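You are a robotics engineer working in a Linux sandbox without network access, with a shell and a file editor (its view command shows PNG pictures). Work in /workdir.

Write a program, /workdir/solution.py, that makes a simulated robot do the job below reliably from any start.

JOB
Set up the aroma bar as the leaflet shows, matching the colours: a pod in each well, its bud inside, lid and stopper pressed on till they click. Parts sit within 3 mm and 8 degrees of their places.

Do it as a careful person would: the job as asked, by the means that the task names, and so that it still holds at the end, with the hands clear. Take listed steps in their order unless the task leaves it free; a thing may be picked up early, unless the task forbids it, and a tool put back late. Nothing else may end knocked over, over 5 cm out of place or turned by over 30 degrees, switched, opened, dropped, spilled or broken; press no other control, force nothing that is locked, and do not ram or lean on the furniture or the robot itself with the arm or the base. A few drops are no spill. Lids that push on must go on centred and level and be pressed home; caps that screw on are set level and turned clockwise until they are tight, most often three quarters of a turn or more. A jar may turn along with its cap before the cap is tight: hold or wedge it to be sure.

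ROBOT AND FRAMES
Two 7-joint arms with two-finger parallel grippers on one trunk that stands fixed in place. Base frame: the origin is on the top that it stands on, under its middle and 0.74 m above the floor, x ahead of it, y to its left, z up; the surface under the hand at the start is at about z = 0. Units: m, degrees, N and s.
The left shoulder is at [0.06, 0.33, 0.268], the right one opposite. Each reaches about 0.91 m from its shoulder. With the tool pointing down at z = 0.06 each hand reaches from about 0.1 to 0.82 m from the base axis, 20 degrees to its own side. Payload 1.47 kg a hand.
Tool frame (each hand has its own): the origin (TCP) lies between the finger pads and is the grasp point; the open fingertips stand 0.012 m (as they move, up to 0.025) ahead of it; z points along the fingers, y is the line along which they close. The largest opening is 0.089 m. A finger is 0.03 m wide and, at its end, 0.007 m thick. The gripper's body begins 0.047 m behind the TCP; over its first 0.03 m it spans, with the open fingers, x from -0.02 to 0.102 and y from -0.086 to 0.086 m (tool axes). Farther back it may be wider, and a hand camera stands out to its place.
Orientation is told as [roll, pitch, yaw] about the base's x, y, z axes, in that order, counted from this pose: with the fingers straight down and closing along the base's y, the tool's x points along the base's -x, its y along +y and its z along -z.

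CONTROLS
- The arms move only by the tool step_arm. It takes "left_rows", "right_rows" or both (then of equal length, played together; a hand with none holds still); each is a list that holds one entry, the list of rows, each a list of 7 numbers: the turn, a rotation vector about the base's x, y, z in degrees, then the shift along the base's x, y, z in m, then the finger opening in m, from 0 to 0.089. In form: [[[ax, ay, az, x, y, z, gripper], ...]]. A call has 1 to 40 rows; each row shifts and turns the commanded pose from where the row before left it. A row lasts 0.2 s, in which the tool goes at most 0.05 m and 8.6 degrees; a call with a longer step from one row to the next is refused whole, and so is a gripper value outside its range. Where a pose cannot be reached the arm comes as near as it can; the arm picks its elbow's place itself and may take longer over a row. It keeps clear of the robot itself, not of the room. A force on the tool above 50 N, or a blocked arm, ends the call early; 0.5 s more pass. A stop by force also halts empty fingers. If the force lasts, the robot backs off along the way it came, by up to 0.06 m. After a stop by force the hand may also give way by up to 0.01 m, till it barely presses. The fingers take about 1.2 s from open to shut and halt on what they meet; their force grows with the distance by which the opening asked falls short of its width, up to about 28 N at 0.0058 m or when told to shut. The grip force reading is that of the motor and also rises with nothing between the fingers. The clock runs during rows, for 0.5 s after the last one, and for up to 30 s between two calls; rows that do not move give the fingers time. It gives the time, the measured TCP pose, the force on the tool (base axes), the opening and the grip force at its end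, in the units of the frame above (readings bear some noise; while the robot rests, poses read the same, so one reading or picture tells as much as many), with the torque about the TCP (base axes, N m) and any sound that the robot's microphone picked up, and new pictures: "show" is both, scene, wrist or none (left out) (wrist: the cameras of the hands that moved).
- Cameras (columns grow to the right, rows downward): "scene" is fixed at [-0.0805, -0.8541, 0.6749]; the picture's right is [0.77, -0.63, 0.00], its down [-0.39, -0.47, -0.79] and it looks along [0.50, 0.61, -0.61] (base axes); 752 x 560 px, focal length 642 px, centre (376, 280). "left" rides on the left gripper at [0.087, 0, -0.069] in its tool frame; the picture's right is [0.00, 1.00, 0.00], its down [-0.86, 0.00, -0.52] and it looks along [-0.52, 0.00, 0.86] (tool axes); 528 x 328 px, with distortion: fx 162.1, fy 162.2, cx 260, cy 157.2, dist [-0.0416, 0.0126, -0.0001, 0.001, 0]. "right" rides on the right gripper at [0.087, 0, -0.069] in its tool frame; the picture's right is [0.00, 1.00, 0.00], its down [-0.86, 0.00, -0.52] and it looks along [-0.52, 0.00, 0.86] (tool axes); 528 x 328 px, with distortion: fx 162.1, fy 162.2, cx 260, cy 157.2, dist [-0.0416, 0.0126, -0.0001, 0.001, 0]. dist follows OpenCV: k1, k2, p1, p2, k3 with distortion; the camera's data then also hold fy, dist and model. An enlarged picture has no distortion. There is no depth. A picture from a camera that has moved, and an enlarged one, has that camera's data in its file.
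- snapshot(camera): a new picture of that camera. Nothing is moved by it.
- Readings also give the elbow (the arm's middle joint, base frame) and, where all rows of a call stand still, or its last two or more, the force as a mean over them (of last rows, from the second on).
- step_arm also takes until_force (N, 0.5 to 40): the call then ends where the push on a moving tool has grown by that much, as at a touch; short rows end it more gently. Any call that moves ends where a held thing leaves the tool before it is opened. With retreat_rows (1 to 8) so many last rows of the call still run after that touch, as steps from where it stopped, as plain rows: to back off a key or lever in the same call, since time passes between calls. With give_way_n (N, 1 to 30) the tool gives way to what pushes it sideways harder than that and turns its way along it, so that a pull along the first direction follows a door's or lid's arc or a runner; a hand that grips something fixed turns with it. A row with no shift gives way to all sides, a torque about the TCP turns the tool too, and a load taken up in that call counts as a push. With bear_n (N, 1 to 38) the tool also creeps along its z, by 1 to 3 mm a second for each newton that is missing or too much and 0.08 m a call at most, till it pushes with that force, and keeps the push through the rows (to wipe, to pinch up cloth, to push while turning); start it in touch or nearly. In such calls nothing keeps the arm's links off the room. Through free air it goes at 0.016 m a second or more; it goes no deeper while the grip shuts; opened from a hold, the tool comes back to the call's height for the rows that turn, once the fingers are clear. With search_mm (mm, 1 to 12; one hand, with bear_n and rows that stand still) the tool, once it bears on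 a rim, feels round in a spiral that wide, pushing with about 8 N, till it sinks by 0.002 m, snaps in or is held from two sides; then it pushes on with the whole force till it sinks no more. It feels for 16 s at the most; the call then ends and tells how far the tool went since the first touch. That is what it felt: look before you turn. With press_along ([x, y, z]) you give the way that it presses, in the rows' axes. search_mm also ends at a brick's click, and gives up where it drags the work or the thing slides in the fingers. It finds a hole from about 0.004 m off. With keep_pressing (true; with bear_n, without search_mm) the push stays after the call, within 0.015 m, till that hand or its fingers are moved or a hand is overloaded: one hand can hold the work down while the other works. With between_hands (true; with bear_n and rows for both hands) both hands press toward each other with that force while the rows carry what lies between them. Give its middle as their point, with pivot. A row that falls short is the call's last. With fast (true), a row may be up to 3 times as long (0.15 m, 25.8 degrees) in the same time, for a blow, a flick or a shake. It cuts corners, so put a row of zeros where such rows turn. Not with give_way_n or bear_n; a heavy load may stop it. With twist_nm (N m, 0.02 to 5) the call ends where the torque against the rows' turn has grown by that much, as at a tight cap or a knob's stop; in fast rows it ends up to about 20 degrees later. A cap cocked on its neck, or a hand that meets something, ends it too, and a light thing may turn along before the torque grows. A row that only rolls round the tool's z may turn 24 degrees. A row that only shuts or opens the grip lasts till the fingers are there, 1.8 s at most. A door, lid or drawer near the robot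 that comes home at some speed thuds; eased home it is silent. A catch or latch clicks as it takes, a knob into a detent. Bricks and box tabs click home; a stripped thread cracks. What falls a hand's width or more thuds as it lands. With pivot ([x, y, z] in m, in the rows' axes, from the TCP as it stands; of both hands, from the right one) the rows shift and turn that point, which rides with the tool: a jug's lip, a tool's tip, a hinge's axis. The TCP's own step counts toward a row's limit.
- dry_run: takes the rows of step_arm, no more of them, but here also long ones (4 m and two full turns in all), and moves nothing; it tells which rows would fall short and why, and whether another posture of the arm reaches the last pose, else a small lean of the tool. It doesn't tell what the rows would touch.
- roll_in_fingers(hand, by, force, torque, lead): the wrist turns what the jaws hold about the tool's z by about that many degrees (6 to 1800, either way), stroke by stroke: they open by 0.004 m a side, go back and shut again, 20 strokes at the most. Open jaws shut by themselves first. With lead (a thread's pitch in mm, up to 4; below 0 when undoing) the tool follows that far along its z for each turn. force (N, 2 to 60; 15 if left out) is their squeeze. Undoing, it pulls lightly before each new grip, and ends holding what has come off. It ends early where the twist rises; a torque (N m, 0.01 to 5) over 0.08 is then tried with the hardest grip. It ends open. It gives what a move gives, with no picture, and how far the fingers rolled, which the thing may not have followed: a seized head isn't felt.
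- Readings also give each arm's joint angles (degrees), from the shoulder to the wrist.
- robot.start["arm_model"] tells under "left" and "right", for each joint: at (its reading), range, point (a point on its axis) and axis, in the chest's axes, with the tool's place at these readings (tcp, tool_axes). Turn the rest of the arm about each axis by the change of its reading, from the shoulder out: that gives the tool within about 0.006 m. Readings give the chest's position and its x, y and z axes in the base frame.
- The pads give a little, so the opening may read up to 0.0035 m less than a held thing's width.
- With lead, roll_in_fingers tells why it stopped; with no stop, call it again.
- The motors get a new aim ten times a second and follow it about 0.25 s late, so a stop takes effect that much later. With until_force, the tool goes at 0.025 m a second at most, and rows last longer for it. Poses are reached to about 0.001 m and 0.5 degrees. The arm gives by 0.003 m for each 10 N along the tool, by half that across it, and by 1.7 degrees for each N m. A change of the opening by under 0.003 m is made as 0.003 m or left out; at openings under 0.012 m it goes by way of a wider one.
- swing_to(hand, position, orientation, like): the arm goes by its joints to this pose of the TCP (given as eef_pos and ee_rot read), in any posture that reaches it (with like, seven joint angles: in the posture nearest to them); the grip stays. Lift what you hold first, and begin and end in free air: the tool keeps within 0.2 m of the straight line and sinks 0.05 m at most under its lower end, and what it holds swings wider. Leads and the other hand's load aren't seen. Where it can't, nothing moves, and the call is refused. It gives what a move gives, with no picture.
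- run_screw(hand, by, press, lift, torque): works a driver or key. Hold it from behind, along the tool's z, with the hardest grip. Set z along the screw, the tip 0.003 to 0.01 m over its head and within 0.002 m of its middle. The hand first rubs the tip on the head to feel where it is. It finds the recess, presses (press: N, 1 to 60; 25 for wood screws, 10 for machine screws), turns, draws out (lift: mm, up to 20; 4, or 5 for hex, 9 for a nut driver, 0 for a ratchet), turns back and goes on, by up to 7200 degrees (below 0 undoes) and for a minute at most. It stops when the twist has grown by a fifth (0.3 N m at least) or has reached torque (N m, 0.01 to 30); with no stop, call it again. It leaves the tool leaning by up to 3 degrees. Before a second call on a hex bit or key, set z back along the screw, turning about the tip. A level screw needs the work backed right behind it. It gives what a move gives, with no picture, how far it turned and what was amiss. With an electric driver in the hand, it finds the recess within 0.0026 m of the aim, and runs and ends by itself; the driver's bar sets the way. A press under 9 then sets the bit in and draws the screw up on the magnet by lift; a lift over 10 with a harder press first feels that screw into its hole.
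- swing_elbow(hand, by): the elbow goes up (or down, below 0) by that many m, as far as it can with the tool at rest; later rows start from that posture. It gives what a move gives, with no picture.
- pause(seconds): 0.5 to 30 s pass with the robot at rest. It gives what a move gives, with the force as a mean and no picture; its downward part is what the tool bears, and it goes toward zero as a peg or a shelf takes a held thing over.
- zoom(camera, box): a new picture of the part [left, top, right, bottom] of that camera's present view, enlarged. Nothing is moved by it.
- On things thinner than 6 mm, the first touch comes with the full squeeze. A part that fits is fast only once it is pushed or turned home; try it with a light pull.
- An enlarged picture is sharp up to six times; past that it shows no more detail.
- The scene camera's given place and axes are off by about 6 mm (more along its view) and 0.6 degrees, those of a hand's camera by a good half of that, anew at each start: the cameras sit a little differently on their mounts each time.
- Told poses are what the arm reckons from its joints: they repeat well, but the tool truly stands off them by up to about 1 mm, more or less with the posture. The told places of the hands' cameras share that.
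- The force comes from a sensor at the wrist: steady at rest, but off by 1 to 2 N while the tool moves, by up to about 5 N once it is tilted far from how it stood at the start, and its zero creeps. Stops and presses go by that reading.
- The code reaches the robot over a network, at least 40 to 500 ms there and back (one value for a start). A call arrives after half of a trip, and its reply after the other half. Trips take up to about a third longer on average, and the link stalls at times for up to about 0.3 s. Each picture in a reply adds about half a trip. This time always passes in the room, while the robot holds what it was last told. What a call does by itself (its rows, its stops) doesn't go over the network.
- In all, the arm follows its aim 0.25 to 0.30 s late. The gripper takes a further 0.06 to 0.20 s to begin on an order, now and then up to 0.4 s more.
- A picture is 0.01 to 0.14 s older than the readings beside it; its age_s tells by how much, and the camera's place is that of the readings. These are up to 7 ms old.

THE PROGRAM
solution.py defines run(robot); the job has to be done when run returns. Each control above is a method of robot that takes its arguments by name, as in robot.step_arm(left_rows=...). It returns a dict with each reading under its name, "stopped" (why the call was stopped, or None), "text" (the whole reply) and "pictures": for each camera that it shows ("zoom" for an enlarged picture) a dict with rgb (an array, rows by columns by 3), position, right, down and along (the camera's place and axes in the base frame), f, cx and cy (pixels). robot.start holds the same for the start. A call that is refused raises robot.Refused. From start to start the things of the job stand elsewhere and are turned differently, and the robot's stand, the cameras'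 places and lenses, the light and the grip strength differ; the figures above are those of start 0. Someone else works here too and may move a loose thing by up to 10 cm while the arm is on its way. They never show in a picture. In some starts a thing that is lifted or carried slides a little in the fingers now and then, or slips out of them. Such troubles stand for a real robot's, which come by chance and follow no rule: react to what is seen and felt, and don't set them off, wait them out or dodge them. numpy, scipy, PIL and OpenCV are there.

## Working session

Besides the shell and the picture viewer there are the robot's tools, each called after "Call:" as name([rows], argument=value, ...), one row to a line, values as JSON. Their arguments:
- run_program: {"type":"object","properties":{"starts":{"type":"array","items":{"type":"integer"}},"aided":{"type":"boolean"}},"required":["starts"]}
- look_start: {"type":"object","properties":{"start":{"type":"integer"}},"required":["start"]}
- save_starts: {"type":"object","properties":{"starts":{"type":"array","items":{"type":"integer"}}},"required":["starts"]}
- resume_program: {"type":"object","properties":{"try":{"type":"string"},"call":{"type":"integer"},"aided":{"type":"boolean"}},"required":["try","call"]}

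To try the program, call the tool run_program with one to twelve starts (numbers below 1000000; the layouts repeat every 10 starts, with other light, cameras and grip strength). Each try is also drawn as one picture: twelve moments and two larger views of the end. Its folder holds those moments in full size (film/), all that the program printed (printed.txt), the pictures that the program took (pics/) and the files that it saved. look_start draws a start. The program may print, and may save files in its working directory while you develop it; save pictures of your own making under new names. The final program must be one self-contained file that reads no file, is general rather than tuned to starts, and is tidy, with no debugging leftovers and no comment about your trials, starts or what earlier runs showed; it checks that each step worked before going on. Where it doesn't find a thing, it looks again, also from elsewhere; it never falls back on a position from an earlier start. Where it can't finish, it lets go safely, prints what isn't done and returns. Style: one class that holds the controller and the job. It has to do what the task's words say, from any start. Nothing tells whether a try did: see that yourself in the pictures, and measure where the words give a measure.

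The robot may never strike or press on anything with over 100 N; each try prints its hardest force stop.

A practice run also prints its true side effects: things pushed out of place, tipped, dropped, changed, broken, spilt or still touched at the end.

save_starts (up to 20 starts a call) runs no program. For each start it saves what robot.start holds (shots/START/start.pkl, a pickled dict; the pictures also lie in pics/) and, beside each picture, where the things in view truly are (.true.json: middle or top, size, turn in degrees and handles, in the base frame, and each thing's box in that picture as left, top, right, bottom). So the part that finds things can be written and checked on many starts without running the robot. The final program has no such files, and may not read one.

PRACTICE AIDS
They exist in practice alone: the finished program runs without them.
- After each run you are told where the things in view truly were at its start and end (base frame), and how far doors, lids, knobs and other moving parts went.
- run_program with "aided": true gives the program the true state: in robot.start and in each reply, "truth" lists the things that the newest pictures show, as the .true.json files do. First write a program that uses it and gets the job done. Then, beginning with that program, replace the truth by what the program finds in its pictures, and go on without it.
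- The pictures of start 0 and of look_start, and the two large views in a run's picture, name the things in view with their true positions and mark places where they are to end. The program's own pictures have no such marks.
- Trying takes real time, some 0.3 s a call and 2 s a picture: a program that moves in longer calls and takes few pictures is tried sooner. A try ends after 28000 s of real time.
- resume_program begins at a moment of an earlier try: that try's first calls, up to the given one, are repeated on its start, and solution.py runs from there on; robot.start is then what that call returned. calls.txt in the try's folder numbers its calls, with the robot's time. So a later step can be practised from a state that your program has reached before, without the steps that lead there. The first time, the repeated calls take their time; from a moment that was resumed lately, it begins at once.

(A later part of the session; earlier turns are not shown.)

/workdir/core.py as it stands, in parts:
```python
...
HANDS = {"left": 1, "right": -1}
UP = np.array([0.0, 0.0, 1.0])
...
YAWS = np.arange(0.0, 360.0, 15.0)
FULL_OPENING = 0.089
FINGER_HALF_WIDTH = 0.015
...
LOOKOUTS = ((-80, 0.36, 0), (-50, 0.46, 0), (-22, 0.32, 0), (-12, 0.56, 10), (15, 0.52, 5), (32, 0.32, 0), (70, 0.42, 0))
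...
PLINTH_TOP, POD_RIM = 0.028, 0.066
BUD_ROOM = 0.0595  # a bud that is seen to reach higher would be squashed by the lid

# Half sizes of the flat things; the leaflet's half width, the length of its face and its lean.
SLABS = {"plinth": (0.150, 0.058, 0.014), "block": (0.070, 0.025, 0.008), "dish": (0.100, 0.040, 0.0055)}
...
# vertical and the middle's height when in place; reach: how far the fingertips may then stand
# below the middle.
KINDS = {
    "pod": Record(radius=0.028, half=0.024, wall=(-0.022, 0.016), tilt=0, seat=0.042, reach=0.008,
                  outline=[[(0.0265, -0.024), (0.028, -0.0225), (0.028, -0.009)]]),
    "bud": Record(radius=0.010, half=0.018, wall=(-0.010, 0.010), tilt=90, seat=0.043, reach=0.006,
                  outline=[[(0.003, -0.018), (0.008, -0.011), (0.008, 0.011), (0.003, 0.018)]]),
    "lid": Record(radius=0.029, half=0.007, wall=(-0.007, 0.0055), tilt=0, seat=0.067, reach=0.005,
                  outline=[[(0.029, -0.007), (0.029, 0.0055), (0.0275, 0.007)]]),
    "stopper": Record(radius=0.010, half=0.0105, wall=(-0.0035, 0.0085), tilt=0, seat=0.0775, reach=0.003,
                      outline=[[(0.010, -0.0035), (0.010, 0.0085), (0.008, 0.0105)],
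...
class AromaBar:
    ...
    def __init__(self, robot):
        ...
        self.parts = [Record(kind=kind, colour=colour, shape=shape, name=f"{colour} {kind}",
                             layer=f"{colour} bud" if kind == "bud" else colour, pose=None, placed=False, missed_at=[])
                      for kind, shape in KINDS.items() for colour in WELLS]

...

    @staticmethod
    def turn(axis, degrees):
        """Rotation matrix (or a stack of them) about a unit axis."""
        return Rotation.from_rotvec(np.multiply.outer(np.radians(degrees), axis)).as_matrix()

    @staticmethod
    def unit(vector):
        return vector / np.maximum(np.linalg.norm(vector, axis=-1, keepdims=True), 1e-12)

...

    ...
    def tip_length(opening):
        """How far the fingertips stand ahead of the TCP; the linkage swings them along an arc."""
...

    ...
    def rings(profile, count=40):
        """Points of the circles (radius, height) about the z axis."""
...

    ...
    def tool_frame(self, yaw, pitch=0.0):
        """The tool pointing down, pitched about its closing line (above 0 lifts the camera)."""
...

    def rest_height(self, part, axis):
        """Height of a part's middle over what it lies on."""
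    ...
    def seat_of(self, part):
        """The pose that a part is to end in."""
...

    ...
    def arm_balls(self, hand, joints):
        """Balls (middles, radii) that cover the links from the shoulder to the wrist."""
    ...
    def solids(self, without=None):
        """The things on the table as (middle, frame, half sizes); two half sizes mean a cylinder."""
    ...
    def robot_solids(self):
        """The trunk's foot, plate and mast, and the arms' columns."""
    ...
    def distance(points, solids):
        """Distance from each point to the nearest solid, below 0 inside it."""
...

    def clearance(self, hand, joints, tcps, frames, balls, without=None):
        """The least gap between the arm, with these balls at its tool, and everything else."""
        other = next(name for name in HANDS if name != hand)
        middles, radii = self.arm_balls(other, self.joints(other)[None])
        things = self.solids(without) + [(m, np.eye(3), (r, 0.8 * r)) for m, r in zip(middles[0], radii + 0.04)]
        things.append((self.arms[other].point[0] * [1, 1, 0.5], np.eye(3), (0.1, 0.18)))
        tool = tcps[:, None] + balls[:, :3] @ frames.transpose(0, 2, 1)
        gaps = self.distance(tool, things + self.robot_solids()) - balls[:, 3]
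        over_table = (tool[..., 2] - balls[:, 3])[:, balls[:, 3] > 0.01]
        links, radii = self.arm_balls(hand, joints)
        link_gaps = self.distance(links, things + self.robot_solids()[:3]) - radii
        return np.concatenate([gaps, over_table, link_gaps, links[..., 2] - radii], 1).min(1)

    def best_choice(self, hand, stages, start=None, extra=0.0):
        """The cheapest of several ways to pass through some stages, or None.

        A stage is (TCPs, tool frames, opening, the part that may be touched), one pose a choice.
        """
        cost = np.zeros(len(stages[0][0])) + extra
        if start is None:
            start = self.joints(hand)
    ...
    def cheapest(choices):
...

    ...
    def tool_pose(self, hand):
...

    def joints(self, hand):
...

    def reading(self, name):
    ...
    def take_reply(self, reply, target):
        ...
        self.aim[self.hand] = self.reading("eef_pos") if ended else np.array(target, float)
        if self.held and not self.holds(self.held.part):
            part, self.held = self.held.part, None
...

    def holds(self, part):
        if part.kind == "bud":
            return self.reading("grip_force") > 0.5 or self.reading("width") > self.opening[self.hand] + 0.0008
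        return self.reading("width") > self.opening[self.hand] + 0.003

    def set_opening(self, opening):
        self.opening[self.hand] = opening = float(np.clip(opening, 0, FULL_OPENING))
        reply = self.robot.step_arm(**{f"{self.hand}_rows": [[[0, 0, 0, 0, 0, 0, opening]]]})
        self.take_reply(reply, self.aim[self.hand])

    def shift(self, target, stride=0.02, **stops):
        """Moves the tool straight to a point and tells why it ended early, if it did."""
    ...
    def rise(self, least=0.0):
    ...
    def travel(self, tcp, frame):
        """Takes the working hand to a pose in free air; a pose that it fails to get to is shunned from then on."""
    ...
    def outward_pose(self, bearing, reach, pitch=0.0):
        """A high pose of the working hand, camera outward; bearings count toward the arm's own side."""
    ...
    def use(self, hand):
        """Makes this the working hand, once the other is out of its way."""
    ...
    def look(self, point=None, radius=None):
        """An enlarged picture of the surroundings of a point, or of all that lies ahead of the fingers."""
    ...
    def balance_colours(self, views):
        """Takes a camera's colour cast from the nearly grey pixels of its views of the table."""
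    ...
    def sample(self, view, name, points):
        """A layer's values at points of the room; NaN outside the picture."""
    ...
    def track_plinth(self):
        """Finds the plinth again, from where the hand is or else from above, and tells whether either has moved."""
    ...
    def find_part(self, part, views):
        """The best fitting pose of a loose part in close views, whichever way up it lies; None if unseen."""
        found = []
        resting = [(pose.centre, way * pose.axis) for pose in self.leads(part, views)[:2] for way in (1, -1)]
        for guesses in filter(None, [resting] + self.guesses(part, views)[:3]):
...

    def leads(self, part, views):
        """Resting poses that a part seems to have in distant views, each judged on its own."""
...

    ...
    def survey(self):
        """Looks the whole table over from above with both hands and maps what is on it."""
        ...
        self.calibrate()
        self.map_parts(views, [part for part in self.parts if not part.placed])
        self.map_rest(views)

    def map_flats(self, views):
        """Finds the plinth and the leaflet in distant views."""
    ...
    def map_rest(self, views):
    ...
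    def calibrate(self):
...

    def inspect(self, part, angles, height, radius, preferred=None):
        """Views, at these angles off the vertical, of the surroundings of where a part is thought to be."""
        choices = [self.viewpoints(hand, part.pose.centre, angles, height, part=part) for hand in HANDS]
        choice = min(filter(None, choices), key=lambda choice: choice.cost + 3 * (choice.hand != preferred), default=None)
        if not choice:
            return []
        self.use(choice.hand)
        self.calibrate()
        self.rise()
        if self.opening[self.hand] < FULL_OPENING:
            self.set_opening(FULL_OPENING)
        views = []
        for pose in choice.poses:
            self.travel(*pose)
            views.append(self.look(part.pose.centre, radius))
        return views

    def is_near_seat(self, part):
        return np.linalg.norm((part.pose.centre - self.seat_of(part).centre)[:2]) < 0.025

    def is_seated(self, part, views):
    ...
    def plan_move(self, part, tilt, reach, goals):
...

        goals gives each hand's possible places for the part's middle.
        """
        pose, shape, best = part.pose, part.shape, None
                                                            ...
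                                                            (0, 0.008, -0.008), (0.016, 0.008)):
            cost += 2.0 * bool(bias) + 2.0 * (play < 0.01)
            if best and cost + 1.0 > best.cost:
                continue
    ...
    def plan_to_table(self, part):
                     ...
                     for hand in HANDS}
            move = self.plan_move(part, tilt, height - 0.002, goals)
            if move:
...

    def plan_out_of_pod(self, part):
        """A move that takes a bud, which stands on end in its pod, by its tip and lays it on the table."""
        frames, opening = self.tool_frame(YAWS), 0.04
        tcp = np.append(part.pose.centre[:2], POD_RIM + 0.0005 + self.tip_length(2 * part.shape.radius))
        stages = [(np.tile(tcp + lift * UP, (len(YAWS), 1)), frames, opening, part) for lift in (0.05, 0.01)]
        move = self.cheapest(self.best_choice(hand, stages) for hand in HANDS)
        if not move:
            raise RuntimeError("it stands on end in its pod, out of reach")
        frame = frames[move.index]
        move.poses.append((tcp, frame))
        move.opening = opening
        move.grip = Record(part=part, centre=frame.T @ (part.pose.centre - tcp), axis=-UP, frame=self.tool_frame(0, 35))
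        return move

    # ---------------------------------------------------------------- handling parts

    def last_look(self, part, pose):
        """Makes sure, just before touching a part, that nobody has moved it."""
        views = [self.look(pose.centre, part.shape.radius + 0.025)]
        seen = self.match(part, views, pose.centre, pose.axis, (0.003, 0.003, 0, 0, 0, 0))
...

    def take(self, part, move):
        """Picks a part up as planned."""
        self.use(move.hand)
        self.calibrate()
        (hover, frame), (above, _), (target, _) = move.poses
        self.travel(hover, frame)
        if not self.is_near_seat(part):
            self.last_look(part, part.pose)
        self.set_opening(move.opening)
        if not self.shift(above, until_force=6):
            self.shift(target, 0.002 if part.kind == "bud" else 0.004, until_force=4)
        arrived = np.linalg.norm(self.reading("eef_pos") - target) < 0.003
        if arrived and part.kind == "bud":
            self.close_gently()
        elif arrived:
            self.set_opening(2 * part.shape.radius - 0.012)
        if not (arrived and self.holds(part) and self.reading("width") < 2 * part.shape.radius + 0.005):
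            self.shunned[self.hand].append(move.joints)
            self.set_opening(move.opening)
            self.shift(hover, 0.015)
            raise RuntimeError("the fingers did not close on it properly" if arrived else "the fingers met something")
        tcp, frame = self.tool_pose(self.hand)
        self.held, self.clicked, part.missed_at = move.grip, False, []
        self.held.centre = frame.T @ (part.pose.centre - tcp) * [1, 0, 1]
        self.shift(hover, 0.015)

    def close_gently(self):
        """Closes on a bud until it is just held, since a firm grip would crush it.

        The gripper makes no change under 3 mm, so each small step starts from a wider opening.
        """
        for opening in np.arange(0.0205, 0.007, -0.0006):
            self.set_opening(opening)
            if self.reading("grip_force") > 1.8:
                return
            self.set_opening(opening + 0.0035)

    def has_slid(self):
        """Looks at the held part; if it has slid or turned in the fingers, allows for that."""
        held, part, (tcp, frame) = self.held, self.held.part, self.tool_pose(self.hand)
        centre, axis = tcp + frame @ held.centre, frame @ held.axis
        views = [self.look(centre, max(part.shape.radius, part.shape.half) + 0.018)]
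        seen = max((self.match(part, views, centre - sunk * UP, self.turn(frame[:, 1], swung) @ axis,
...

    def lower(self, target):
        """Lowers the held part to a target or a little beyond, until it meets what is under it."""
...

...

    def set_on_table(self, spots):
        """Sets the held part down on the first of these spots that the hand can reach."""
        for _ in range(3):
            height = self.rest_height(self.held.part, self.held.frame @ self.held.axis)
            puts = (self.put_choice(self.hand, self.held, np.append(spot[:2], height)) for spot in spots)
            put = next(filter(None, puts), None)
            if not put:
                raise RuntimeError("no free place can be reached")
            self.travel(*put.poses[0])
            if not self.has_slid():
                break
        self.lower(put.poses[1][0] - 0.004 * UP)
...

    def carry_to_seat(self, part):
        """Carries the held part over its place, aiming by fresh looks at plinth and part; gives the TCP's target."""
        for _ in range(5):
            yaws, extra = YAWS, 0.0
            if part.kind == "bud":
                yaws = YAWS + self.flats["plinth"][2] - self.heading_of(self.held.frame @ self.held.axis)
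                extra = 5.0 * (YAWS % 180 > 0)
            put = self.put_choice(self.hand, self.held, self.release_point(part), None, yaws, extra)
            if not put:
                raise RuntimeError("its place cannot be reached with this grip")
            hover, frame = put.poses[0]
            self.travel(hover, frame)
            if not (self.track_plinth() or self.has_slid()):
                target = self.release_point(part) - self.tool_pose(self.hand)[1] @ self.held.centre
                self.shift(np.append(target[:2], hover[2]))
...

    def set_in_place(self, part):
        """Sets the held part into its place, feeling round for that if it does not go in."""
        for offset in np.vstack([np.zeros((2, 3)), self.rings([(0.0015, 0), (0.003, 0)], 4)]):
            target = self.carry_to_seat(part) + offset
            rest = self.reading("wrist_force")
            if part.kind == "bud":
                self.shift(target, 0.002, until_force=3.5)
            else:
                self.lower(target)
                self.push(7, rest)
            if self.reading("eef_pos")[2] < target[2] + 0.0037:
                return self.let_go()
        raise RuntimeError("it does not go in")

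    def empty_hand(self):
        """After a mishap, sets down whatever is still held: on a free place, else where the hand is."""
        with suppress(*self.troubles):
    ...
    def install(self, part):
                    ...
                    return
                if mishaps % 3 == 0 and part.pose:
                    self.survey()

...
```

Call:
run_program(starts=[10,30,40,60,70,80], aided=true)

```text
start 10: the program ran to its end; ended at 60 s after 32 calls; force stops 0; side effects: none; picture: runs/034_start10/film.png
truly, at the start (base frame, m): aroma plinth middle [0.259, -0.128, 0.014], turned -50.0 degrees; aroma pod middle [0.189, 0.075, 0.024], turned -90.0 degrees; sample bud middle [0.463, -0.155, 0.014], turned -7.0 degrees; aroma pod middle [0.579, 0.162, 0.024], turned 42.0 degrees; sample bud middle [0.457, -0.041, 0.014], turned 5.0 degrees; aroma pod middle [0.483, 0.161, 0.024], turned 82.0 degrees; sample bud middle [0.46, -0.097, 0.014], turned 17.0 degrees; pod lid middle [0.259, -0.542, 0.007], turned 14.0 degrees; pod stopper middle [0.28, -0.424, 0.011], turned 68.0 degrees; pod lid middle [0.322, -0.348, 0.007], turned 71.0 degrees; pod stopper middle [0.483, -0.553, 0.011], turned 145.0 degrees; pod lid middle [0.449, -0.453, 0.007], turned -104.0 degrees; pod stopper middle [0.446, -0.235, 0.011], turned 177.0 degrees; stopper block middle [0.455, -0.315, 0.008], turned -90.0 degrees; sample dish middle [0.459, -0.098, 0.006], turned -87.0 degrees; leaflet middle [0.641, -0.158, 0.133], turned -93.0 degrees
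truly, at the end (base frame, m): aroma plinth middle [0.259, -0.128, 0.014], turned -50.0 degrees; aroma pod middle [0.189, 0.075, 0.024], turned -90.0 degrees; sample bud middle [0.463, -0.155, 0.014], turned -7.0 degrees; aroma pod middle [0.579, 0.162, 0.024], turned 42.0 degrees; sample bud middle [0.448, 0.291, 0.028], turned -9.0 degrees; aroma pod middle [0.45, 0.296, 0.026], turned 94.0 degrees; sample bud middle [0.46, -0.097, 0.014], turned 17.0 degrees; pod lid middle [0.259, -0.542, 0.007], turned 14.0 degrees; pod stopper middle [0.28, -0.424, 0.011], turned 68.0 degrees; pod lid middle [0.322, -0.348, 0.007], turned 71.0 degrees; pod stopper middle [0.483, -0.553, 0.011], turned 145.0 degrees; pod lid middle [0.449, -0.453, 0.007], turned -104.0 degrees; pod stopper middle [0.446, -0.235, 0.011], turned 177.0 degrees; flower tin middle [0.67, 0.31, 0.023], turned -125.0 degrees; flower tin middle [0.69, 0.21, 0.023], turned -118.0 degrees; stopper block middle [0.455, -0.315, 0.008], turned -90.0 degrees
ABORT AssertionError('stopped in row 5 (left hand): the held thing left the tool; the commanded pose is no

start 30: the program ran to its end; ended at 1976 s after 1092 calls; force stops 0; side effects: none; picture: runs/034_start30/film.png
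truly, at the start (base frame, m): aroma plinth middle [0.259, -0.128, 0.014], turned -50.0 degrees; aroma pod middle [0.189, 0.075, 0.024], turned -90.0 degrees; sample bud middle [0.463, -0.155, 0.014], turned -7.0 degrees; aroma pod middle [0.579, 0.162, 0.024], turned 42.0 degrees; sample bud middle [0.457, -0.041, 0.014], turned 5.0 degrees; aroma pod middle [0.483, 0.161, 0.024], turned 82.0 degrees; sample bud middle [0.46, -0.097, 0.014], turned 17.0 degrees; pod lid middle [0.259, -0.542, 0.007], turned 14.0 degrees; pod stopper middle [0.28, -0.424, 0.011], turned 68.0 degrees; pod lid middle [0.322, -0.348, 0.007], turned 71.0 degrees; pod stopper middle [0.483, -0.553, 0.011], turned 145.0 degrees; pod lid middle [0.449, -0.453, 0.007], turned -104.0 degrees; pod stopper middle [0.446, -0.235, 0.011], turned 177.0 degrees; stopper block middle [0.455, -0.315, 0.008], turned -90.0 degrees; sample dish middle [0.459, -0.098, 0.006], turned -87.0 degrees; leaflet middle [0.641, -0.158, 0.133], turned -93.0 degrees
truly, at the end (base frame, m): aroma plinth middle [0.259, -0.128, 0.014], turned -50.0 degrees; aroma pod middle [0.189, 0.075, 0.024], turned -90.0 degrees; sample bud middle [0.463, -0.155, 0.014], turned -7.0 degrees; aroma pod middle [0.579, 0.162, 0.024], turned 42.0 degrees; sample bud middle [0.442, 0.396, 0.009], turned -164.0 degrees; aroma pod middle [0.45, 0.27, 0.024], turned 78.0 degrees; sample bud middle [0.46, -0.097, 0.014], turned 17.0 degrees; pod lid middle [0.259, -0.542, 0.007], turned 14.0 degrees; pod stopper middle [0.28, -0.424, 0.011], turned 68.0 degrees; pod lid middle [0.322, -0.348, 0.007], turned 71.0 degrees; pod stopper middle [0.483, -0.553, 0.011], turned 145.0 degrees; pod lid middle [0.449, -0.453, 0.007], turned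 -104.0 degrees; pod stopper middle [0.446, -0.235, 0.011], turned 177.0 degrees; flower tin middle [0.67, 0.31, 0.023], turned -125.0 degrees; flower tin middle [0.69, 0.21, 0.023], turned -118.0 degrees; stopper block middle [0.455, -0.315, 0.008], turned -90.0 degrees

start 40: the program ran to its end; ended at 193 s after 93 calls; force stops 0; side effects: aroma pod purple is still touched; picture: runs/034_start40/film.png
truly, at the start (base frame, m): aroma plinth middle [0.259, -0.128, 0.014], turned -50.0 degrees; aroma pod middle [0.189, 0.075, 0.024], turned -90.0 degrees; sample bud middle [0.463, -0.155, 0.014], turned -7.0 degrees; aroma pod middle [0.579, 0.162, 0.024], turned 42.0 degrees; sample bud middle [0.457, -0.041, 0.014], turned 5.0 degrees; aroma pod middle [0.483, 0.161, 0.024], turned 82.0 degrees; sample bud middle [0.46, -0.097, 0.014], turned 17.0 degrees; pod lid middle [0.259, -0.542, 0.007], turned 14.0 degrees; pod stopper middle [0.28, -0.424, 0.011], turned 68.0 degrees; pod lid middle [0.322, -0.348, 0.007], turned 71.0 degrees; pod stopper middle [0.483, -0.553, 0.011], turned 145.0 degrees; pod lid middle [0.449, -0.453, 0.007], turned -104.0 degrees; pod stopper middle [0.446, -0.235, 0.011], turned 177.0 degrees; stopper block middle [0.455, -0.315, 0.008], turned -90.0 degrees; sample dish middle [0.459, -0.098, 0.006], turned -87.0 degrees; leaflet middle [0.641, -0.158, 0.133], turned -93.0 degrees
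truly, at the end (base frame, m): aroma plinth middle [0.259, -0.128, 0.014], turned -50.0 degrees; aroma pod middle [0.189, 0.075, 0.024], turned -90.0 degrees; sample bud middle [0.463, -0.155, 0.014], turned -7.0 degrees; aroma pod middle [0.579, 0.162, 0.024], turned 42.0 degrees; sample bud middle [0.444, 0.401, 0.01], turned 51.0 degrees; aroma pod middle [0.45, 0.273, 0.024], turned 79.0 degrees; sample bud middle [0.46, -0.097, 0.014], turned 17.0 degrees; pod lid middle [0.259, -0.542, 0.007], turned 14.0 degrees; pod stopper middle [0.28, -0.424, 0.011], turned 68.0 degrees; pod lid middle [0.322, -0.348, 0.007], turned 71.0 degrees; pod stopper middle [0.483, -0.553, 0.011], turned 145.0 degrees; pod lid middle [0.449, -0.453, 0.007], turned -104.0 degrees; pod stopper middle [0.446, -0.235, 0.011], turned 177.0 degrees; flower tin middle [0.67, 0.31, 0.023], turned -125.0 degrees; flower tin middle [0.69, 0.21, 0.023], turned -118.0 degrees; stopper block middle [0.455, -0.315, 0.008], turned -90.0 degrees
ABORT AssertionError('blocked')

start 60: the program ran to its end; ended at 314 s after 151 calls; force stops 0; side effects: aroma pod purple is still touched; picture: runs/034_start60/film.png
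truly, at the start (base frame, m): aroma plinth middle [0.259, -0.128, 0.014], turned -50.0 degrees; aroma pod middle [0.189, 0.075, 0.024], turned -90.0 degrees; sample bud middle [0.463, -0.154, 0.014], turned -7.0 degrees; aroma pod middle [0.579, 0.163, 0.024], turned 42.0 degrees; sample bud middle [0.457, -0.04, 0.014], turned 5.0 degrees; aroma pod middle [0.483, 0.161, 0.024], turned 82.0 degrees; sample bud middle [0.46, -0.097, 0.014], turned 17.0 degrees; pod lid middle [0.259, -0.542, 0.007], turned 14.0 degrees; pod stopper middle [0.28, -0.424, 0.011], turned 68.0 degrees; pod lid middle [0.322, -0.348, 0.007], turned 71.0 degrees; pod stopper middle [0.483, -0.553, 0.011], turned 145.0 degrees; pod lid middle [0.449, -0.453, 0.007], turned -104.0 degrees; pod stopper middle [0.446, -0.234, 0.011], turned 177.0 degrees; stopper block middle [0.455, -0.315, 0.008], turned -90.0 degrees; leaflet middle [0.641, -0.158, 0.133], turned -93.0 degrees; sample dish middle [0.459, -0.097, 0.006], turned -87.0 degrees
truly, at the end (base frame, m): aroma plinth middle [0.259, -0.128, 0.014], turned -50.0 degrees; aroma pod middle [0.189, 0.075, 0.024], turned -90.0 degrees; sample bud middle [0.463, -0.154, 0.014], turned -7.0 degrees; aroma pod middle [0.579, 0.163, 0.024], turned 42.0 degrees; sample bud middle [0.434, 0.361, 0.01], turned -119.0 degrees; aroma pod middle [0.45, 0.267, 0.024], turned 75.0 degrees; sample bud middle [0.46, -0.097, 0.014], turned 17.0 degrees; pod lid middle [0.259, -0.542, 0.007], turned 14.0 degrees; pod stopper middle [0.28, -0.424, 0.011], turned 68.0 degrees; pod lid middle [0.322, -0.348, 0.007], turned 71.0 degrees; pod stopper middle [0.483, -0.553, 0.011], turned 145.0 degrees; pod lid middle [0.449, -0.453, 0.007], turned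 -104.0 degrees; pod stopper middle [0.446, -0.234, 0.011], turned 177.0 degrees; flower tin middle [0.67, 0.31, 0.023], turned -125.0 degrees; flower tin middle [0.69, 0.21, 0.023], turned -118.0 degrees; stopper block middle [0.455, -0.315, 0.008], turned -90.0 degrees
ABORT AssertionError('blocked')

start 70: the program ran to its end; ended at 2126 s after 1139 calls; force stops 0; side effects: aroma bud orange broken; picture: runs/034_start70/film.png
truly, at the start (base frame, m): aroma plinth middle [0.259, -0.128, 0.014], turned -50.0 degrees; aroma pod middle [0.189, 0.075, 0.024], turned -90.0 degrees; sample bud middle [0.463, -0.154, 0.014], turned -7.0 degrees; aroma pod middle [0.579, 0.163, 0.024], turned 42.0 degrees; sample bud middle [0.457, -0.04, 0.014], turned 5.0 degrees; aroma pod middle [0.483, 0.161, 0.024], turned 82.0 degrees; sample bud middle [0.46, -0.097, 0.014], turned 17.0 degrees; pod lid middle [0.259, -0.542, 0.007], turned 14.0 degrees; pod stopper middle [0.28, -0.424, 0.011], turned 68.0 degrees; pod lid middle [0.322, -0.348, 0.007], turned 71.0 degrees; pod stopper middle [0.483, -0.553, 0.011], turned 145.0 degrees; pod lid middle [0.449, -0.453, 0.007], turned -104.0 degrees; pod stopper middle [0.446, -0.234, 0.011], turned 177.0 degrees; stopper block middle [0.455, -0.315, 0.008], turned -90.0 degrees; sample dish middle [0.459, -0.097, 0.006], turned -87.0 degrees; leaflet middle [0.641, -0.158, 0.133], turned -93.0 degrees
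truly, at the end (base frame, m): aroma plinth middle [0.259, -0.128, 0.014], turned -50.0 degrees; aroma pod middle [0.189, 0.075, 0.024], turned -90.0 degrees; sample bud middle [0.463, -0.154, 0.014], turned -7.0 degrees; aroma pod middle [0.579, 0.163, 0.024], turned 42.0 degrees; sample bud middle [0.449, 0.398, 0.009], turned -62.0 degrees; aroma pod middle [0.45, 0.271, 0.024], turned 79.0 degrees; sample bud middle [0.46, -0.097, 0.014], turned 17.0 degrees; pod lid middle [0.259, -0.542, 0.007], turned 14.0 degrees; pod stopper middle [0.28, -0.424, 0.011], turned 68.0 degrees; pod lid middle [0.322, -0.348, 0.007], turned 71.0 degrees; pod stopper middle [0.483, -0.553, 0.011], turned 145.0 degrees; pod lid middle [0.449, -0.453, 0.007], turned -104.0 degrees; pod stopper middle [0.446, -0.234, 0.011], turned 177.0 degrees; flower tin middle [0.67, 0.31, 0.023], turned -125.0 degrees; flower tin middle [0.69, 0.21, 0.023], turned -118.0 degrees; stopper block middle [0.455, -0.315, 0.008], turned -90.0 degrees

start 80: the program ran to its end; ended at 362 s after 163 calls; force stops 0; side effects: aroma pod purple is still touched; picture: runs/034_start80/film.png
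truly, at the start (base frame, m): aroma plinth middle [0.259, -0.128, 0.014], turned -50.0 degrees; sample bud middle [0.463, -0.155, 0.014], turned -7.0 degrees; aroma pod middle [0.579, 0.162, 0.024], turned 42.0 degrees; sample bud middle [0.457, -0.041, 0.014], turned 5.0 degrees; aroma pod middle [0.483, 0.161, 0.024], turned 82.0 degrees; sample bud middle [0.46, -0.097, 0.014], turned 17.0 degrees; pod lid middle [0.259, -0.542, 0.007], turned 14.0 degrees; pod stopper middle [0.28, -0.424, 0.011], turned 68.0 degrees; pod lid middle [0.322, -0.348, 0.007], turned 71.0 degrees; pod stopper middle [0.483, -0.553, 0.011], turned 145.0 degrees; pod lid middle [0.449, -0.453, 0.007], turned -104.0 degrees; pod stopper middle [0.446, -0.235, 0.011], turned 177.0 degrees; stopper block middle [0.455, -0.315, 0.008], turned -90.0 degrees; leaflet middle [0.641, -0.158, 0.133], turned -93.0 degrees; sample dish middle [0.459, -0.098, 0.006], turned -87.0 degrees; flower tin middle [0.68, -0.65, 0.023], turned -58.0 degrees
truly, at the end (base frame, m): aroma plinth middle [0.259, -0.128, 0.014], turned -50.0 degrees; sample bud middle [0.463, -0.155, 0.014], turned -7.0 degrees; aroma pod middle [0.579, 0.162, 0.024], turned 42.0 degrees; sample bud middle [0.417, 0.322, 0.04], turned -142.0 degrees; aroma pod middle [0.413, 0.328, 0.038], turned 80.0 degrees; sample bud middle [0.46, -0.097, 0.014], turned 17.0 degrees; pod lid middle [0.259, -0.542, 0.007], turned 14.0 degrees; pod stopper middle [0.28, -0.424, 0.011], turned 68.0 degrees; pod lid middle [0.322, -0.348, 0.007], turned 71.0 degrees; pod stopper middle [0.483, -0.553, 0.011], turned 145.0 degrees; pod lid middle [0.449, -0.453, 0.007], turned -104.0 degrees; pod stopper middle [0.446, -0.235, 0.011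], turned 177.0 degrees; flower tin middle [0.67, 0.31, 0.023], turned -125.0 degrees; stopper block middle [0.455, -0.315, 0.008], turned -90.0 degrees; flower tin middle [0.69, 0.21, 0.023], turned -118.0 degrees; flower tin middle [0.68, -0.65, 0.023], turned -58.0 degrees
ABORT Refused('row 1 steps farther than a row can; nothing moved')
```

```bash
cd /workdir && cat runs/034*/log.txt | grep DROP | awk '{n[$4]++; if($6>0.03)s[$4]++; if($6<0.02)o[$4]++} END{for(k in n)print k,n[k],"stand",s[k]+0,"out",o[k]+0}' | sort; for d in runs/034*; do echo $d $(grep -c DROP $d/log.txt) $(grep -c EV $d/log.txt); grep DROP $d/log.txt | sed -n '1p;$p' | cut -c1-150; grep -E "STOP|EV" $d/log.txt | cut -c1-60,110-200; done
```

```text
A0 16 stand 0 out 0
B10 15 stand 2 out 0
B20 15 stand 3 out 0
C10 14 stand 2 out 0
C20 14 stand 0 out 1
E10 13 stand 1 out 0
runs/034_start10 1 0
[26 47s] DROP A0 z 0.026 120 [4.0, 6.0] gf [1.4, 1.2, 1.3] 0.0212 0.03 from 56.9 
[26 47s] DROP A0 z 0.026 120 [4.0, 6.0] gf [1.4, 1.2, 1.3] 0.0212 0.03 from 56.9 
  [32] STOP stopped in row 5 (left hand): the held thing lefd o [([0.4505, 0.2894, 0.0753], 0.0464, 13.7), ([0.3636, -0.2866, 0.3212], 0.0888, 0.1)]
runs/034_start30 36 4
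[26 42s] DROP A0 z 0.026 0 [0.0, 3.0] gf [0.7, 1.2, 0.9] 0.0211 0.03 from 56.9 
[1078 1945s] DROP E10 z 0.025 179 [2.0, -4.0] gf [0.5, 0.7, 0.2] 0.0211 0.03 from 55.2 
  [165] STOP stopped in row 1 (left hand): the held thing leed o [([0.4483, 0.3921, 0.0476], 0.0211, 0.1), ([0.349, -0.3036, 0.3296], 0.0888, 0.1)]
[172 312s] DROP E10 z 0.026 60 [-3.0, 2.0] gf [0.2, 0.2, 1.0
  [277] STOP stopped in row 1 (left hand): the held thing leed o [([0.4545, 0.3911, 0.0271], 0.0243, 0.0), ([0.3489, -0.3037, 0.3299], 0.0888, 0.0)]
[288 522s] DROP C10 z 0.026 120 [8.0, -1.0] gf [1.2, 1.5, 1.
  [306] STOP stopped in row 1 (left hand): the held thing leed o [([0.4338, 0.4155, 0.0269], 0.0221, 2.3), ([0.3489, -0.3037, 0.3298], 0.0888, 0.0)]
[317 575s] DROP C20 z 0.026 120 [-6.0, -4.0] gf [0.2, 0.0, 0
  [335] STOP stopped in row 1 (left hand): the held thing leed o [([0.4317, 0.418, 0.0301], 0.0301, 0.0), ([0.3489, -0.3037, 0.3299], 0.0888, 0.1)]
[346 628s] DROP E10 z 0.034 107 [-5.0, -6.0] gf [1.0, 1.0, 1
  [427] STOP stopped in row 1 (left hand): the held thing leed o [([0.4623, 0.4042, 0.0436], 0.0211, 0.8), ([0.3489, -0.3037, 0.3298], 0.0888, 0.1)]
  [487] STOP stopped in row 1 (left hand): the held thing leed o [([0.4564, 0.3926, 0.0272], 0.0203, 0.0), ([0.3489, -0.3037, 0.3298], 0.0888, 0.2)]
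runs/034_start40 3 0
[26 48s] DROP A0 z 0.026 60 [-1.0, -2.0] gf [1.3, 1.5, 1.1] 0.0212 0.03 from 56.9 
[84 165s] DROP B20 z 0.026 60 [-2.0, 2.0] gf [1.5, 1.5, 0.7] 0.0212 0.03 from 60.6 
runs/034_start60 5 1
[26 47s] DROP A0 z 0.026 60 [3.0, -4.0] gf [0.7, 1.3, 1.4] 0.0212 0.03 from 55.9 
[142 286s] DROP C20 z 0.026 60 [2.0, 2.0] gf [2.9, 2.0, 2.3] 0.0204 0.03 from 64.0 
  [73] STOP stopped in row 1 (left hand): the held thing lefd o [([0.4109, 0.4261, 0.0274], 0.0212, 2.0), ([0.4456, -0.3902, 0.3099], 0.0888, 0.1)]
[84 166s] DROP B20 z 0.026 180 [0.0, 2.0] gf [0.8, 1.7, 1.3]
runs/034_start70 36 3
[26 44s] DROP A0 z 0.026 0 [0.0, -1.0] gf [1.0, 0.8, 1.0] 0.0213 0.03 from 55.9 
[1125 2093s] DROP E10 z 0.025 62 [-3.0, 0.0] gf [0.6, 0.4, 0.6] 0.0204 0.03 from 55.2 
  [107] STOP stopped in row 1 (left hand): the held thing leed o [([0.4197, 0.4105, 0.0445], 0.0213, 0.5), ([0.4741, -0.403, 0.3211], 0.0887, 0.1)]
[114 213s] DROP C10 z 0.026 61 [-4.0, 0.0] gf [0.6, 0.5, 0.9
  [132] STOP stopped in row 1 (left hand): the held thing leed o [([0.4672, 0.4107, 0.0272], 0.0213, 1.5), ([0.4744, -0.403, 0.321], 0.0887, 0.1)]
[143 270s] DROP C20 z 0.026 119 [1.0, 5.0] gf [1.1, 1.1, 0.6
  [190] STOP stopped in row 1 (left hand): the held thing leed o [([0.4423, 0.3956, 0.0272], 0.0213, 1.6), ([0.4744, -0.4032, 0.3208], 0.0887, 0.1)]
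[201 382s] DROP A0 z 0.026 119 [-2.0, 1.0] gf [1.2, 1.0, 0.9
  [515] STOP stopped in row 1 (left hand): the held thing leed o [([0.491, 0.4217, 0.0288], 0.0204, 0.1), ([0.4745, -0.4033, 0.3208], 0.0887, 0.0)]
  [800] STOP stopped in row 1 (left hand): the held thing leed o [([0.4522, 0.3972, 0.0443], 0.0201, 0.6), ([0.4745, -0.4033, 0.3207], 0.0887, 0.1)]
  [937] STOP stopped in row 1 (left hand): the held thing leed o [([0.4548, 0.3659, 0.0434], 0.0207, 0.2), ([0.4746, -0.4032, 0.3205], 0.0887, 0.1)]
  [977] STOP stopped in row 1 (left hand): the held thing leed o [([0.4306, 0.4007, 0.0433], 0.0189, 0.1), ([0.4746, -0.4033, 0.3204], 0.0887, 0.0)]
runs/034_start80 6 1
[26 55s] DROP A0 z 0.026 0 [-2.0, -1.0] gf [0.5, 1.2, 1.2] 0.0211 0.03 from 56.9 
[157 349s] DROP E10 z 0.026 180 [4.0, -6.0] gf [0.5, 1.1, 1.1] 0.0217 0.03 from 56.2 
  [131] STOP stopped in row 1 (left hand): the held thing leed o [([0.4488, 0.3882, 0.0271], 0.0211, 1.2), ([0.4427, -0.4638, 0.2489], 0.0887, 0.1)]
[142 322s] DROP C20 z 0.01 60 [-46.0, -40.0] gf [0.9, 1.0, 0
```

```bash
cd /workdir && cp core.py core_v3.py
cat ed.py && python3 - <<'E'
from ed import *
import re
s=open('core.py').read()
a=s.index('    def has_slid(self):');b=s.index('    def lower(self, target):')
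s=s[:a]+s[b:]
open('core.py','w').write(s)
rep('''BUD_ROOM = 0.0595  # a bud that is seen to reach higher would be squashed by the lid
''','''BUD_ROOM = 0.0595  # a bud that is seen to reach higher would be squashed by the lid
BUD_GRIP, BUD_FORCE = 0.021, 0.35  # the opening that holds a whole bud without denting it, and the least force of that
''')
rep('''layer=f"{colour} bud" if kind == "bud" else colour, pose=None, placed=False, missed_at=[])''',
'''layer=f"{colour} bud" if kind == "bud" else colour,
                             pose=None, leads=[], missed_at=[], handled=False, placed=False)''')
method('clearance','''    def clearance(self, hand, joints, tcps, frames, balls, without=None):
        """The least gap between the arm, with these balls at its tool, and everything else.

        The robot keeps well away from itself, so its own parts count with a margin.
        """
        other = next(name for name in HANDS if name != hand)
        middles, radii = self.arm_balls(other, self.joints(other)[None])
        things = self.solids(without) + [(m, np.eye(3), (r, 0.8 * r)) for m, r in zip(middles[0], radii + 0.04)]
        things.append((self.arms[other].point[0] * [1, 1, 0.5], np.eye(3), (0.1, 0.18)))
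        tool, sizes = tcps[:, None] + balls[:, :3] @ frames.transpose(0, 2, 1), balls[:, 3]
        body = sizes > 0.012
        links, radii = self.arm_balls(hand, joints)
        to_shoulder = np.linalg.norm(tool[:, :, None] - links[:, None, :6], axis=3) - radii[:6]
        return np.concatenate([self.distance(tool, things) - sizes,
                               self.distance(tool, self.robot_solids()) - sizes - 0.015 * body,
                               to_shoulder.min(2) - sizes - 0.035,
                               (tool[..., 2] - sizes)[:, sizes > 0.01],
                               self.distance(links, things + self.robot_solids()[:3]) - radii,
                               links[..., 2] - radii], 1).min(1)
''')
rep('''        if self.held and not self.holds(self.held.part):''','''        if self.held and not self.holds(self.held.part):''')
method('holds','''    def holds(self, part):
        """Whether a part is between the fingers; the light grip on a bud may have to be seen instead of felt."""
        if part.kind != "bud":
            return self.reading("width") > self.opening[self.hand] + 0.003
        if self.reading("grip_force") > BUD_FORCE:
            return True
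        tcp, frame = self.tool_pose(self.hand)
        gap = tcp + self.rings([(0.003, self.tip_length(BUD_GRIP) - 0.002)], 12) @ frame.T
        return np.nanmean(self.sample(self.look(gap.mean(0), 0.03), part.layer, gap)) > 0.12
''')
method('close_gently','''    def close_gently(self):
        """Closes on a bud until it is just held, since a firm grip would crush it.

        The gripper makes no change under 3 mm, so each small step starts from a wider opening.
        """
        for opening in np.arange(BUD_GRIP, 0.007, -0.001):
            self.set_opening(opening)
            forces = []
            for seconds in (1.5, 0.5, 0.5, 0.5):
                self.state.update(self.robot.pause(seconds=seconds))
                forces.append(self.reading("grip_force"))
            if np.mean(forces) > BUD_FORCE:
                return True
            self.set_opening(opening + 0.005)
        return False
''')
method('take','''    def take(self, part, move):
        """Picks a part up as planned."""
        self.use(move.hand)
        self.calibrate()
        (hover, frame), (above, _), (target, _) = move.poses
        loose = not self.is_near_seat(part)
        self.travel(hover, frame)
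        if loose:
            self.last_look(part, part.pose)
        self.set_opening(move.opening)
        try:
            if not self.shift(above, until_force=6):
                self.shift(target, 0.002 if part.kind == "bud" else 0.004, until_force=4)
            if np.linalg.norm(self.reading("eef_pos") - target) > 0.003:
                raise RuntimeError("the fingers met something")
            if loose:
                self.last_look(part, part.pose)
            if not (self.close_gently() if part.kind == "bud" else self.close_firmly(part)):
                raise RuntimeError("the fingers did not close on it properly")
        except RuntimeError:
            self.shunned[self.hand].append(move.joints)
            self.set_opening(move.opening)
            self.shift(hover, 0.015)
            raise
        tcp, frame = self.tool_pose(self.hand)
        self.held, self.clicked, part.missed_at, part.handled = move.grip, False, [], True
        self.held.centre = frame.T @ (part.pose.centre - tcp) * [1, 0, 1]
        self.shift(hover, 0.015)

    def close_firmly(self, part):
        self.set_opening(2 * part.shape.radius - 0.012)
        return self.holds(part) and self.reading("width") < 2 * part.shape.radius + 0.005
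''')
method('set_on_table','''    def set_on_table(self, spots):
        """Sets the held part down on the first of these spots that the hand can reach."""
        height = self.rest_height(self.held.part, self.held.frame @ self.held.axis)
        puts = (self.put_choice(self.hand, self.held, np.append(spot[:2], height)) for spot in spots)
        put = next(filter(None, puts), None)
        if not put:
            raise RuntimeError("no free place can be reached")
        self.travel(*put.poses[0])
        self.lower(put.poses[1][0] - 0.004 * UP)
        self.let_go()
''')
method('carry_to_seat','''    def carry_to_seat(self, part):
        """Carries the held part over its place, aiming by a fresh look at the plinth; gives the TCP's target."""
        for _ in range(4):
            put = self.put_choice(self.hand, self.held, self.release_point(part))
            if not put:
                raise RuntimeError("its place cannot be reached with this grip")
            hover, frame = put.poses[0]
            self.travel(hover, frame)
            if not self.track_plinth():
                target = self.release_point(part) - self.tool_pose(self.hand)[1] @ self.held.centre
                self.shift(np.append(target[:2], hover[2]))
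                return target
        raise RuntimeError("the plinth cannot be made out from over its place")
''')
method('set_in_place','''    def set_in_place(self, part):
        """Sets the held part into its place, feeling round for that if it does not go in."""
        for offset in np.vstack([np.zeros((2, 3)), self.rings([(0.0015, 0), (0.003, 0)], 4)]):
            target = self.carry_to_seat(part)
            rest = self.reading("wrist_force")
            if part.kind == "bud":
                self.shift(target, 0.002, until_force=3.5)
                if self.track_plinth():
                    continue
            else:
                self.lower(target + offset)
                self.push(7, rest)
            if self.clicked or -0.005 < self.reading("eef_pos")[2] - target[2] < part.shape.proud:
                return self.let_go()
        raise RuntimeError("it does not go in")
''')
rep('''# below the middle.
KINDS''','''# below the middle; proud: the most that it stands above its seat once it has found its way in.
KINDS''')
rep("seat=0.042, reach=0.008,","seat=0.042, reach=0.008, proud=0.0075,")
rep("seat=0.043, reach=0.006,","seat=0.043, reach=0.007, proud=0.003,")
rep("seat=0.067, reach=0.005,","seat=0.067, reach=0.005, proud=0.004,")
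rep("seat=0.0775, reach=0.003,","seat=0.0775, reach=0.003, proud=0.004,")
rep('''            move = self.plan_move(part, tilt, height - 0.002, goals)''','''            move = self.plan_move(part, tilt, height - 0.002, goals)''')
rep('''            cost += 2.0 * bool(bias) + 2.0 * (play < 0.01)
''','''            cost = (cost + 2.0 * bool(bias)) * (4 if part.kind == "bud" else 1) + 2.0 * (play < 0.01)
''')
rep('''        goals gives each hand's possible places for the part's middle.
''','''        goals gives each hand's possible places for the part's middle. Slanted or lopsided grips
        count for more with a bud, as it falls level only out of an upright, centred one.
''')
s=open('core.py').read()
s=s.replace('def leads(self','def sightings(self').replace('self.leads(','self.sightings(')
open('core.py','w').write(s)
method('survey','''    def survey(self, sought=None):
        """Looks the whole table over from above with both hands and maps what is on it."""
        views = []
        for hand in sorted(HANDS, key=lambda hand: hand != self.hand):
            self.use(hand)
            self.rise()
            self.set_opening(0.014)
            for lookout in LOOKOUTS:
                self.travel(*self.outward_pose(*lookout))
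                views.append(self.look())
            self.balance_colours(views[-len(LOOKOUTS):][:3])
        self.map_flats(views)
        self.use(min(HANDS, key=lambda hand: np.linalg.norm(self.flats["plinth"][:2] - self.arms[hand].point[0, :2])))
        self.calibrate()
        loose = [part for part in self.parts if not part.placed]
        claimed = self.gather_leads(views, loose)
        for part in loose:
            if part is not sought:
                part.pose = claimed.get(part.name, part.pose)
        self.map_rest(views)
''')
method('map_parts','''    def gather_leads(self, views, parts):
        """Lists for each of these parts where it may be, best first.

        Gives, by name, each part's best place among those that no other part of its colour fits better.
        """
        claims, claimed = [], {part.name: part.pose for part in self.parts if part.pose and not part.placed}
        for part in parts:
            claimed.pop(part.name, None)
            part.leads = self.sightings(part, views)
            for pose in part.leads:
                pose.score -= 0.1 * sum(self.apart(pose.centre, spot) < 0.02 for spot in part.missed_at)
                pose.score += 0.15 * bool(part.pose and self.apart(pose.centre, part.pose.centre) < 0.12)
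                claims.append((part, pose))
        for part, pose in sorted(claims, key=lambda claim: -claim[1].score - 10 * claim[0].shape.radius):
            rivals = [other for other in self.parts if other.colour == part.colour and other.name in claimed]
            if any(self.apart(pose.centre, claimed[other.name].centre) < 0.85 * (other.shape.radius + part.shape.radius)
                   for other in rivals):
                pose.score -= 0.4
            else:
                claimed.setdefault(part.name, pose)
        for part in parts:
            part.leads.sort(key=lambda pose: -pose.score)
        return claimed
''')
rep('''    @staticmethod
    def tilt_of(axis):''','''    @staticmethod
    def apart(one, other):
        """Distance between two points, as seen from above."""
        return np.hypot(*(one[:2] - other[:2]))

    @staticmethod
    def tilt_of(axis):''')
rep("return np.linalg.norm((part.pose.centre - self.seat_of(part).centre)[:2]) < 0.025","return self.apart(part.pose.centre, self.seat_of(part).centre) < 0.025")
method('inspect','''    def inspect(self, part, angles, height, radius, preferred=None):
        """Views, at these angles off the vertical, of the surroundings of where a part is thought to be."""
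        for _ in range(3):
            choices = [self.viewpoints(hand, part.pose.centre, angles, height, part=part) for hand in HANDS]
            choice = min(filter(None, choices), key=lambda choice: choice.cost + 3 * (choice.hand != preferred), default=None)
            if not choice:
                break
            with suppress(*self.troubles):
                self.use(choice.hand)
                self.calibrate()
                self.rise()
                if self.opening[self.hand] < FULL_OPENING:
                    self.set_opening(FULL_OPENING)
                views = []
                for pose in choice.poses:
                    self.travel(*pose)
                    views.append(self.look(part.pose.centre, radius))
                return views
        return []
''')
method('locate','''    def close_look(self, part):
        """The exact pose of a part, and whether that is its place; None if it is not about where it is thought to be."""
        near_seat = self.is_near_seat(part)
        in_pod = near_seat and part.kind == "bud"
        move = None if near_seat else self.plan_to_seat(part)
        if near_seat:
            part.pose = self.seat_of(part)
        views = self.inspect(part, (0, 18) if in_pod else (8, 42), 0.06, part.shape.radius + 0.03, move and move.hand)
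        if not views:
            return None
        if in_pod and (top := self.bud_top(part, views)) is not None:
            return Record(centre=top - 0.014 * UP, axis=UP, seated=top[2] < BUD_ROOM)
        if near_seat and not in_pod and self.is_seated(part, views):
            return Record(centre=part.pose.centre, axis=UP, seated=True)
        if near_seat and (self.track_plinth() or in_pod):
            return None
        pose = self.find_part(part, views)
        return pose and Record(centre=pose.centre, axis=pose.axis, seated=False)

    def places_to_look(self, part):
        """Where a part was last seen, what looks like it round there, its own place, and what looks like it anywhere."""
        if part.pose:
            yield part.pose
            self.gather_leads(self.inspect(part, (0, 24), 0.2, 0.22), [part])
            yield from part.leads[:2]
        if part.handled:
            yield self.seat_of(part)
        self.survey(part)
        yield from part.leads[:4]

    def locate(self, part):
        """Finds a part's exact pose and tells whether it sits in its place."""
        last = part.pose
        for guess in self.places_to_look(part):
            try:
                part.pose = guess
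                pose = self.close_look(part)
            finally:
                part.pose = last
            if pose:
                part.pose = pose
                self.clutter = [spot for spot in self.clutter if self.apart(spot, pose.centre) > 0.03]
                return pose.seated
            part.missed_at.append(guess.centre)
        raise RuntimeError("it was not found")
''')
rep('''                if mishaps % 3 == 0 and part.pose:
                    self.survey()''','''                if mishaps % 3 == 0 and part.pose:
                    self.survey(part)''')
method('plan_out_of_pod','''    def plan_out_of_pod(self, part):
        """A move that takes a bud, which stands on end in its pod, by its tip and lays it on the table."""
        opening, tip = 0.04, self.tip_length(2 * part.shape.radius)
        for pitch in (0, 10, -10, 20, -20):
            frames = self.tool_frame(YAWS, pitch)
            corner = np.sign(pitch) * -FINGER_HALF_WIDTH
            tcps = part.pose.centre - frames @ [0.5 * corner, 0, tip]
            tcps[:, 2] = POD_RIM + 0.0005 - frames[0, 2] @ [corner, 0, tip]
            stages = [(tcps + lift * UP, frames, opening, part) for lift in (0.05, 0.01)]
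            move = self.cheapest(self.best_choice(hand, stages) for hand in HANDS)
            if move:
                tcp, frame = tcps[move.index], frames[move.index]
                move.poses.append((tcp, frame))
                move.opening = opening
                move.grip = Record(part=part, centre=frame.T @ (part.pose.centre - tcp), axis=frame[2],
                                   frame=self.tool_frame(0, pitch - np.copysign(35, pitch - 1)))
                return move
        raise RuntimeError("it stands on end in its pod, out of reach")
''')
E
python3 -c "import core"; grep -n "map_parts" core.py dbg.py t_*.py
```

```text
import re
def get(): return open('core.py').read()
def put(s): open('core.py','w').write(s)
def span(s,name):
    m=re.search(r'(    @staticmethod\n)?    def %s\('%name,s); assert m,name
    e=re.search(r'\n\n(    def |    @|    # -----|\ndef )',s[m.end():])
    return m.start(),m.end()+e.start()+1
def method(name,text):
    s=get();a,b=span(s,name)
    put(s[:a]+text.strip('\n')+'\n'+s[b:] if text.strip() else s[:a]+s[b+1:])
def after(name,text):
    s=get();a,b=span(s,name);put(s[:b]+'\n'+text.strip('\n')+'\n'+s[b:])
def rep(a,b,n=1):
    s=get();assert s.count(a)==n,(s.count(a),a);put(s.replace(a,b))
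t_sv.py:10:    k=len(views)//2;job.balance_colours(views[:2]);job.balance_colours(views[k:k+2]);job.map_flats(views);job.map_parts(views,job.parts);job.map_rest(views);out=[f'== {run} cpu {time.process_time()-t:.0f}']
```

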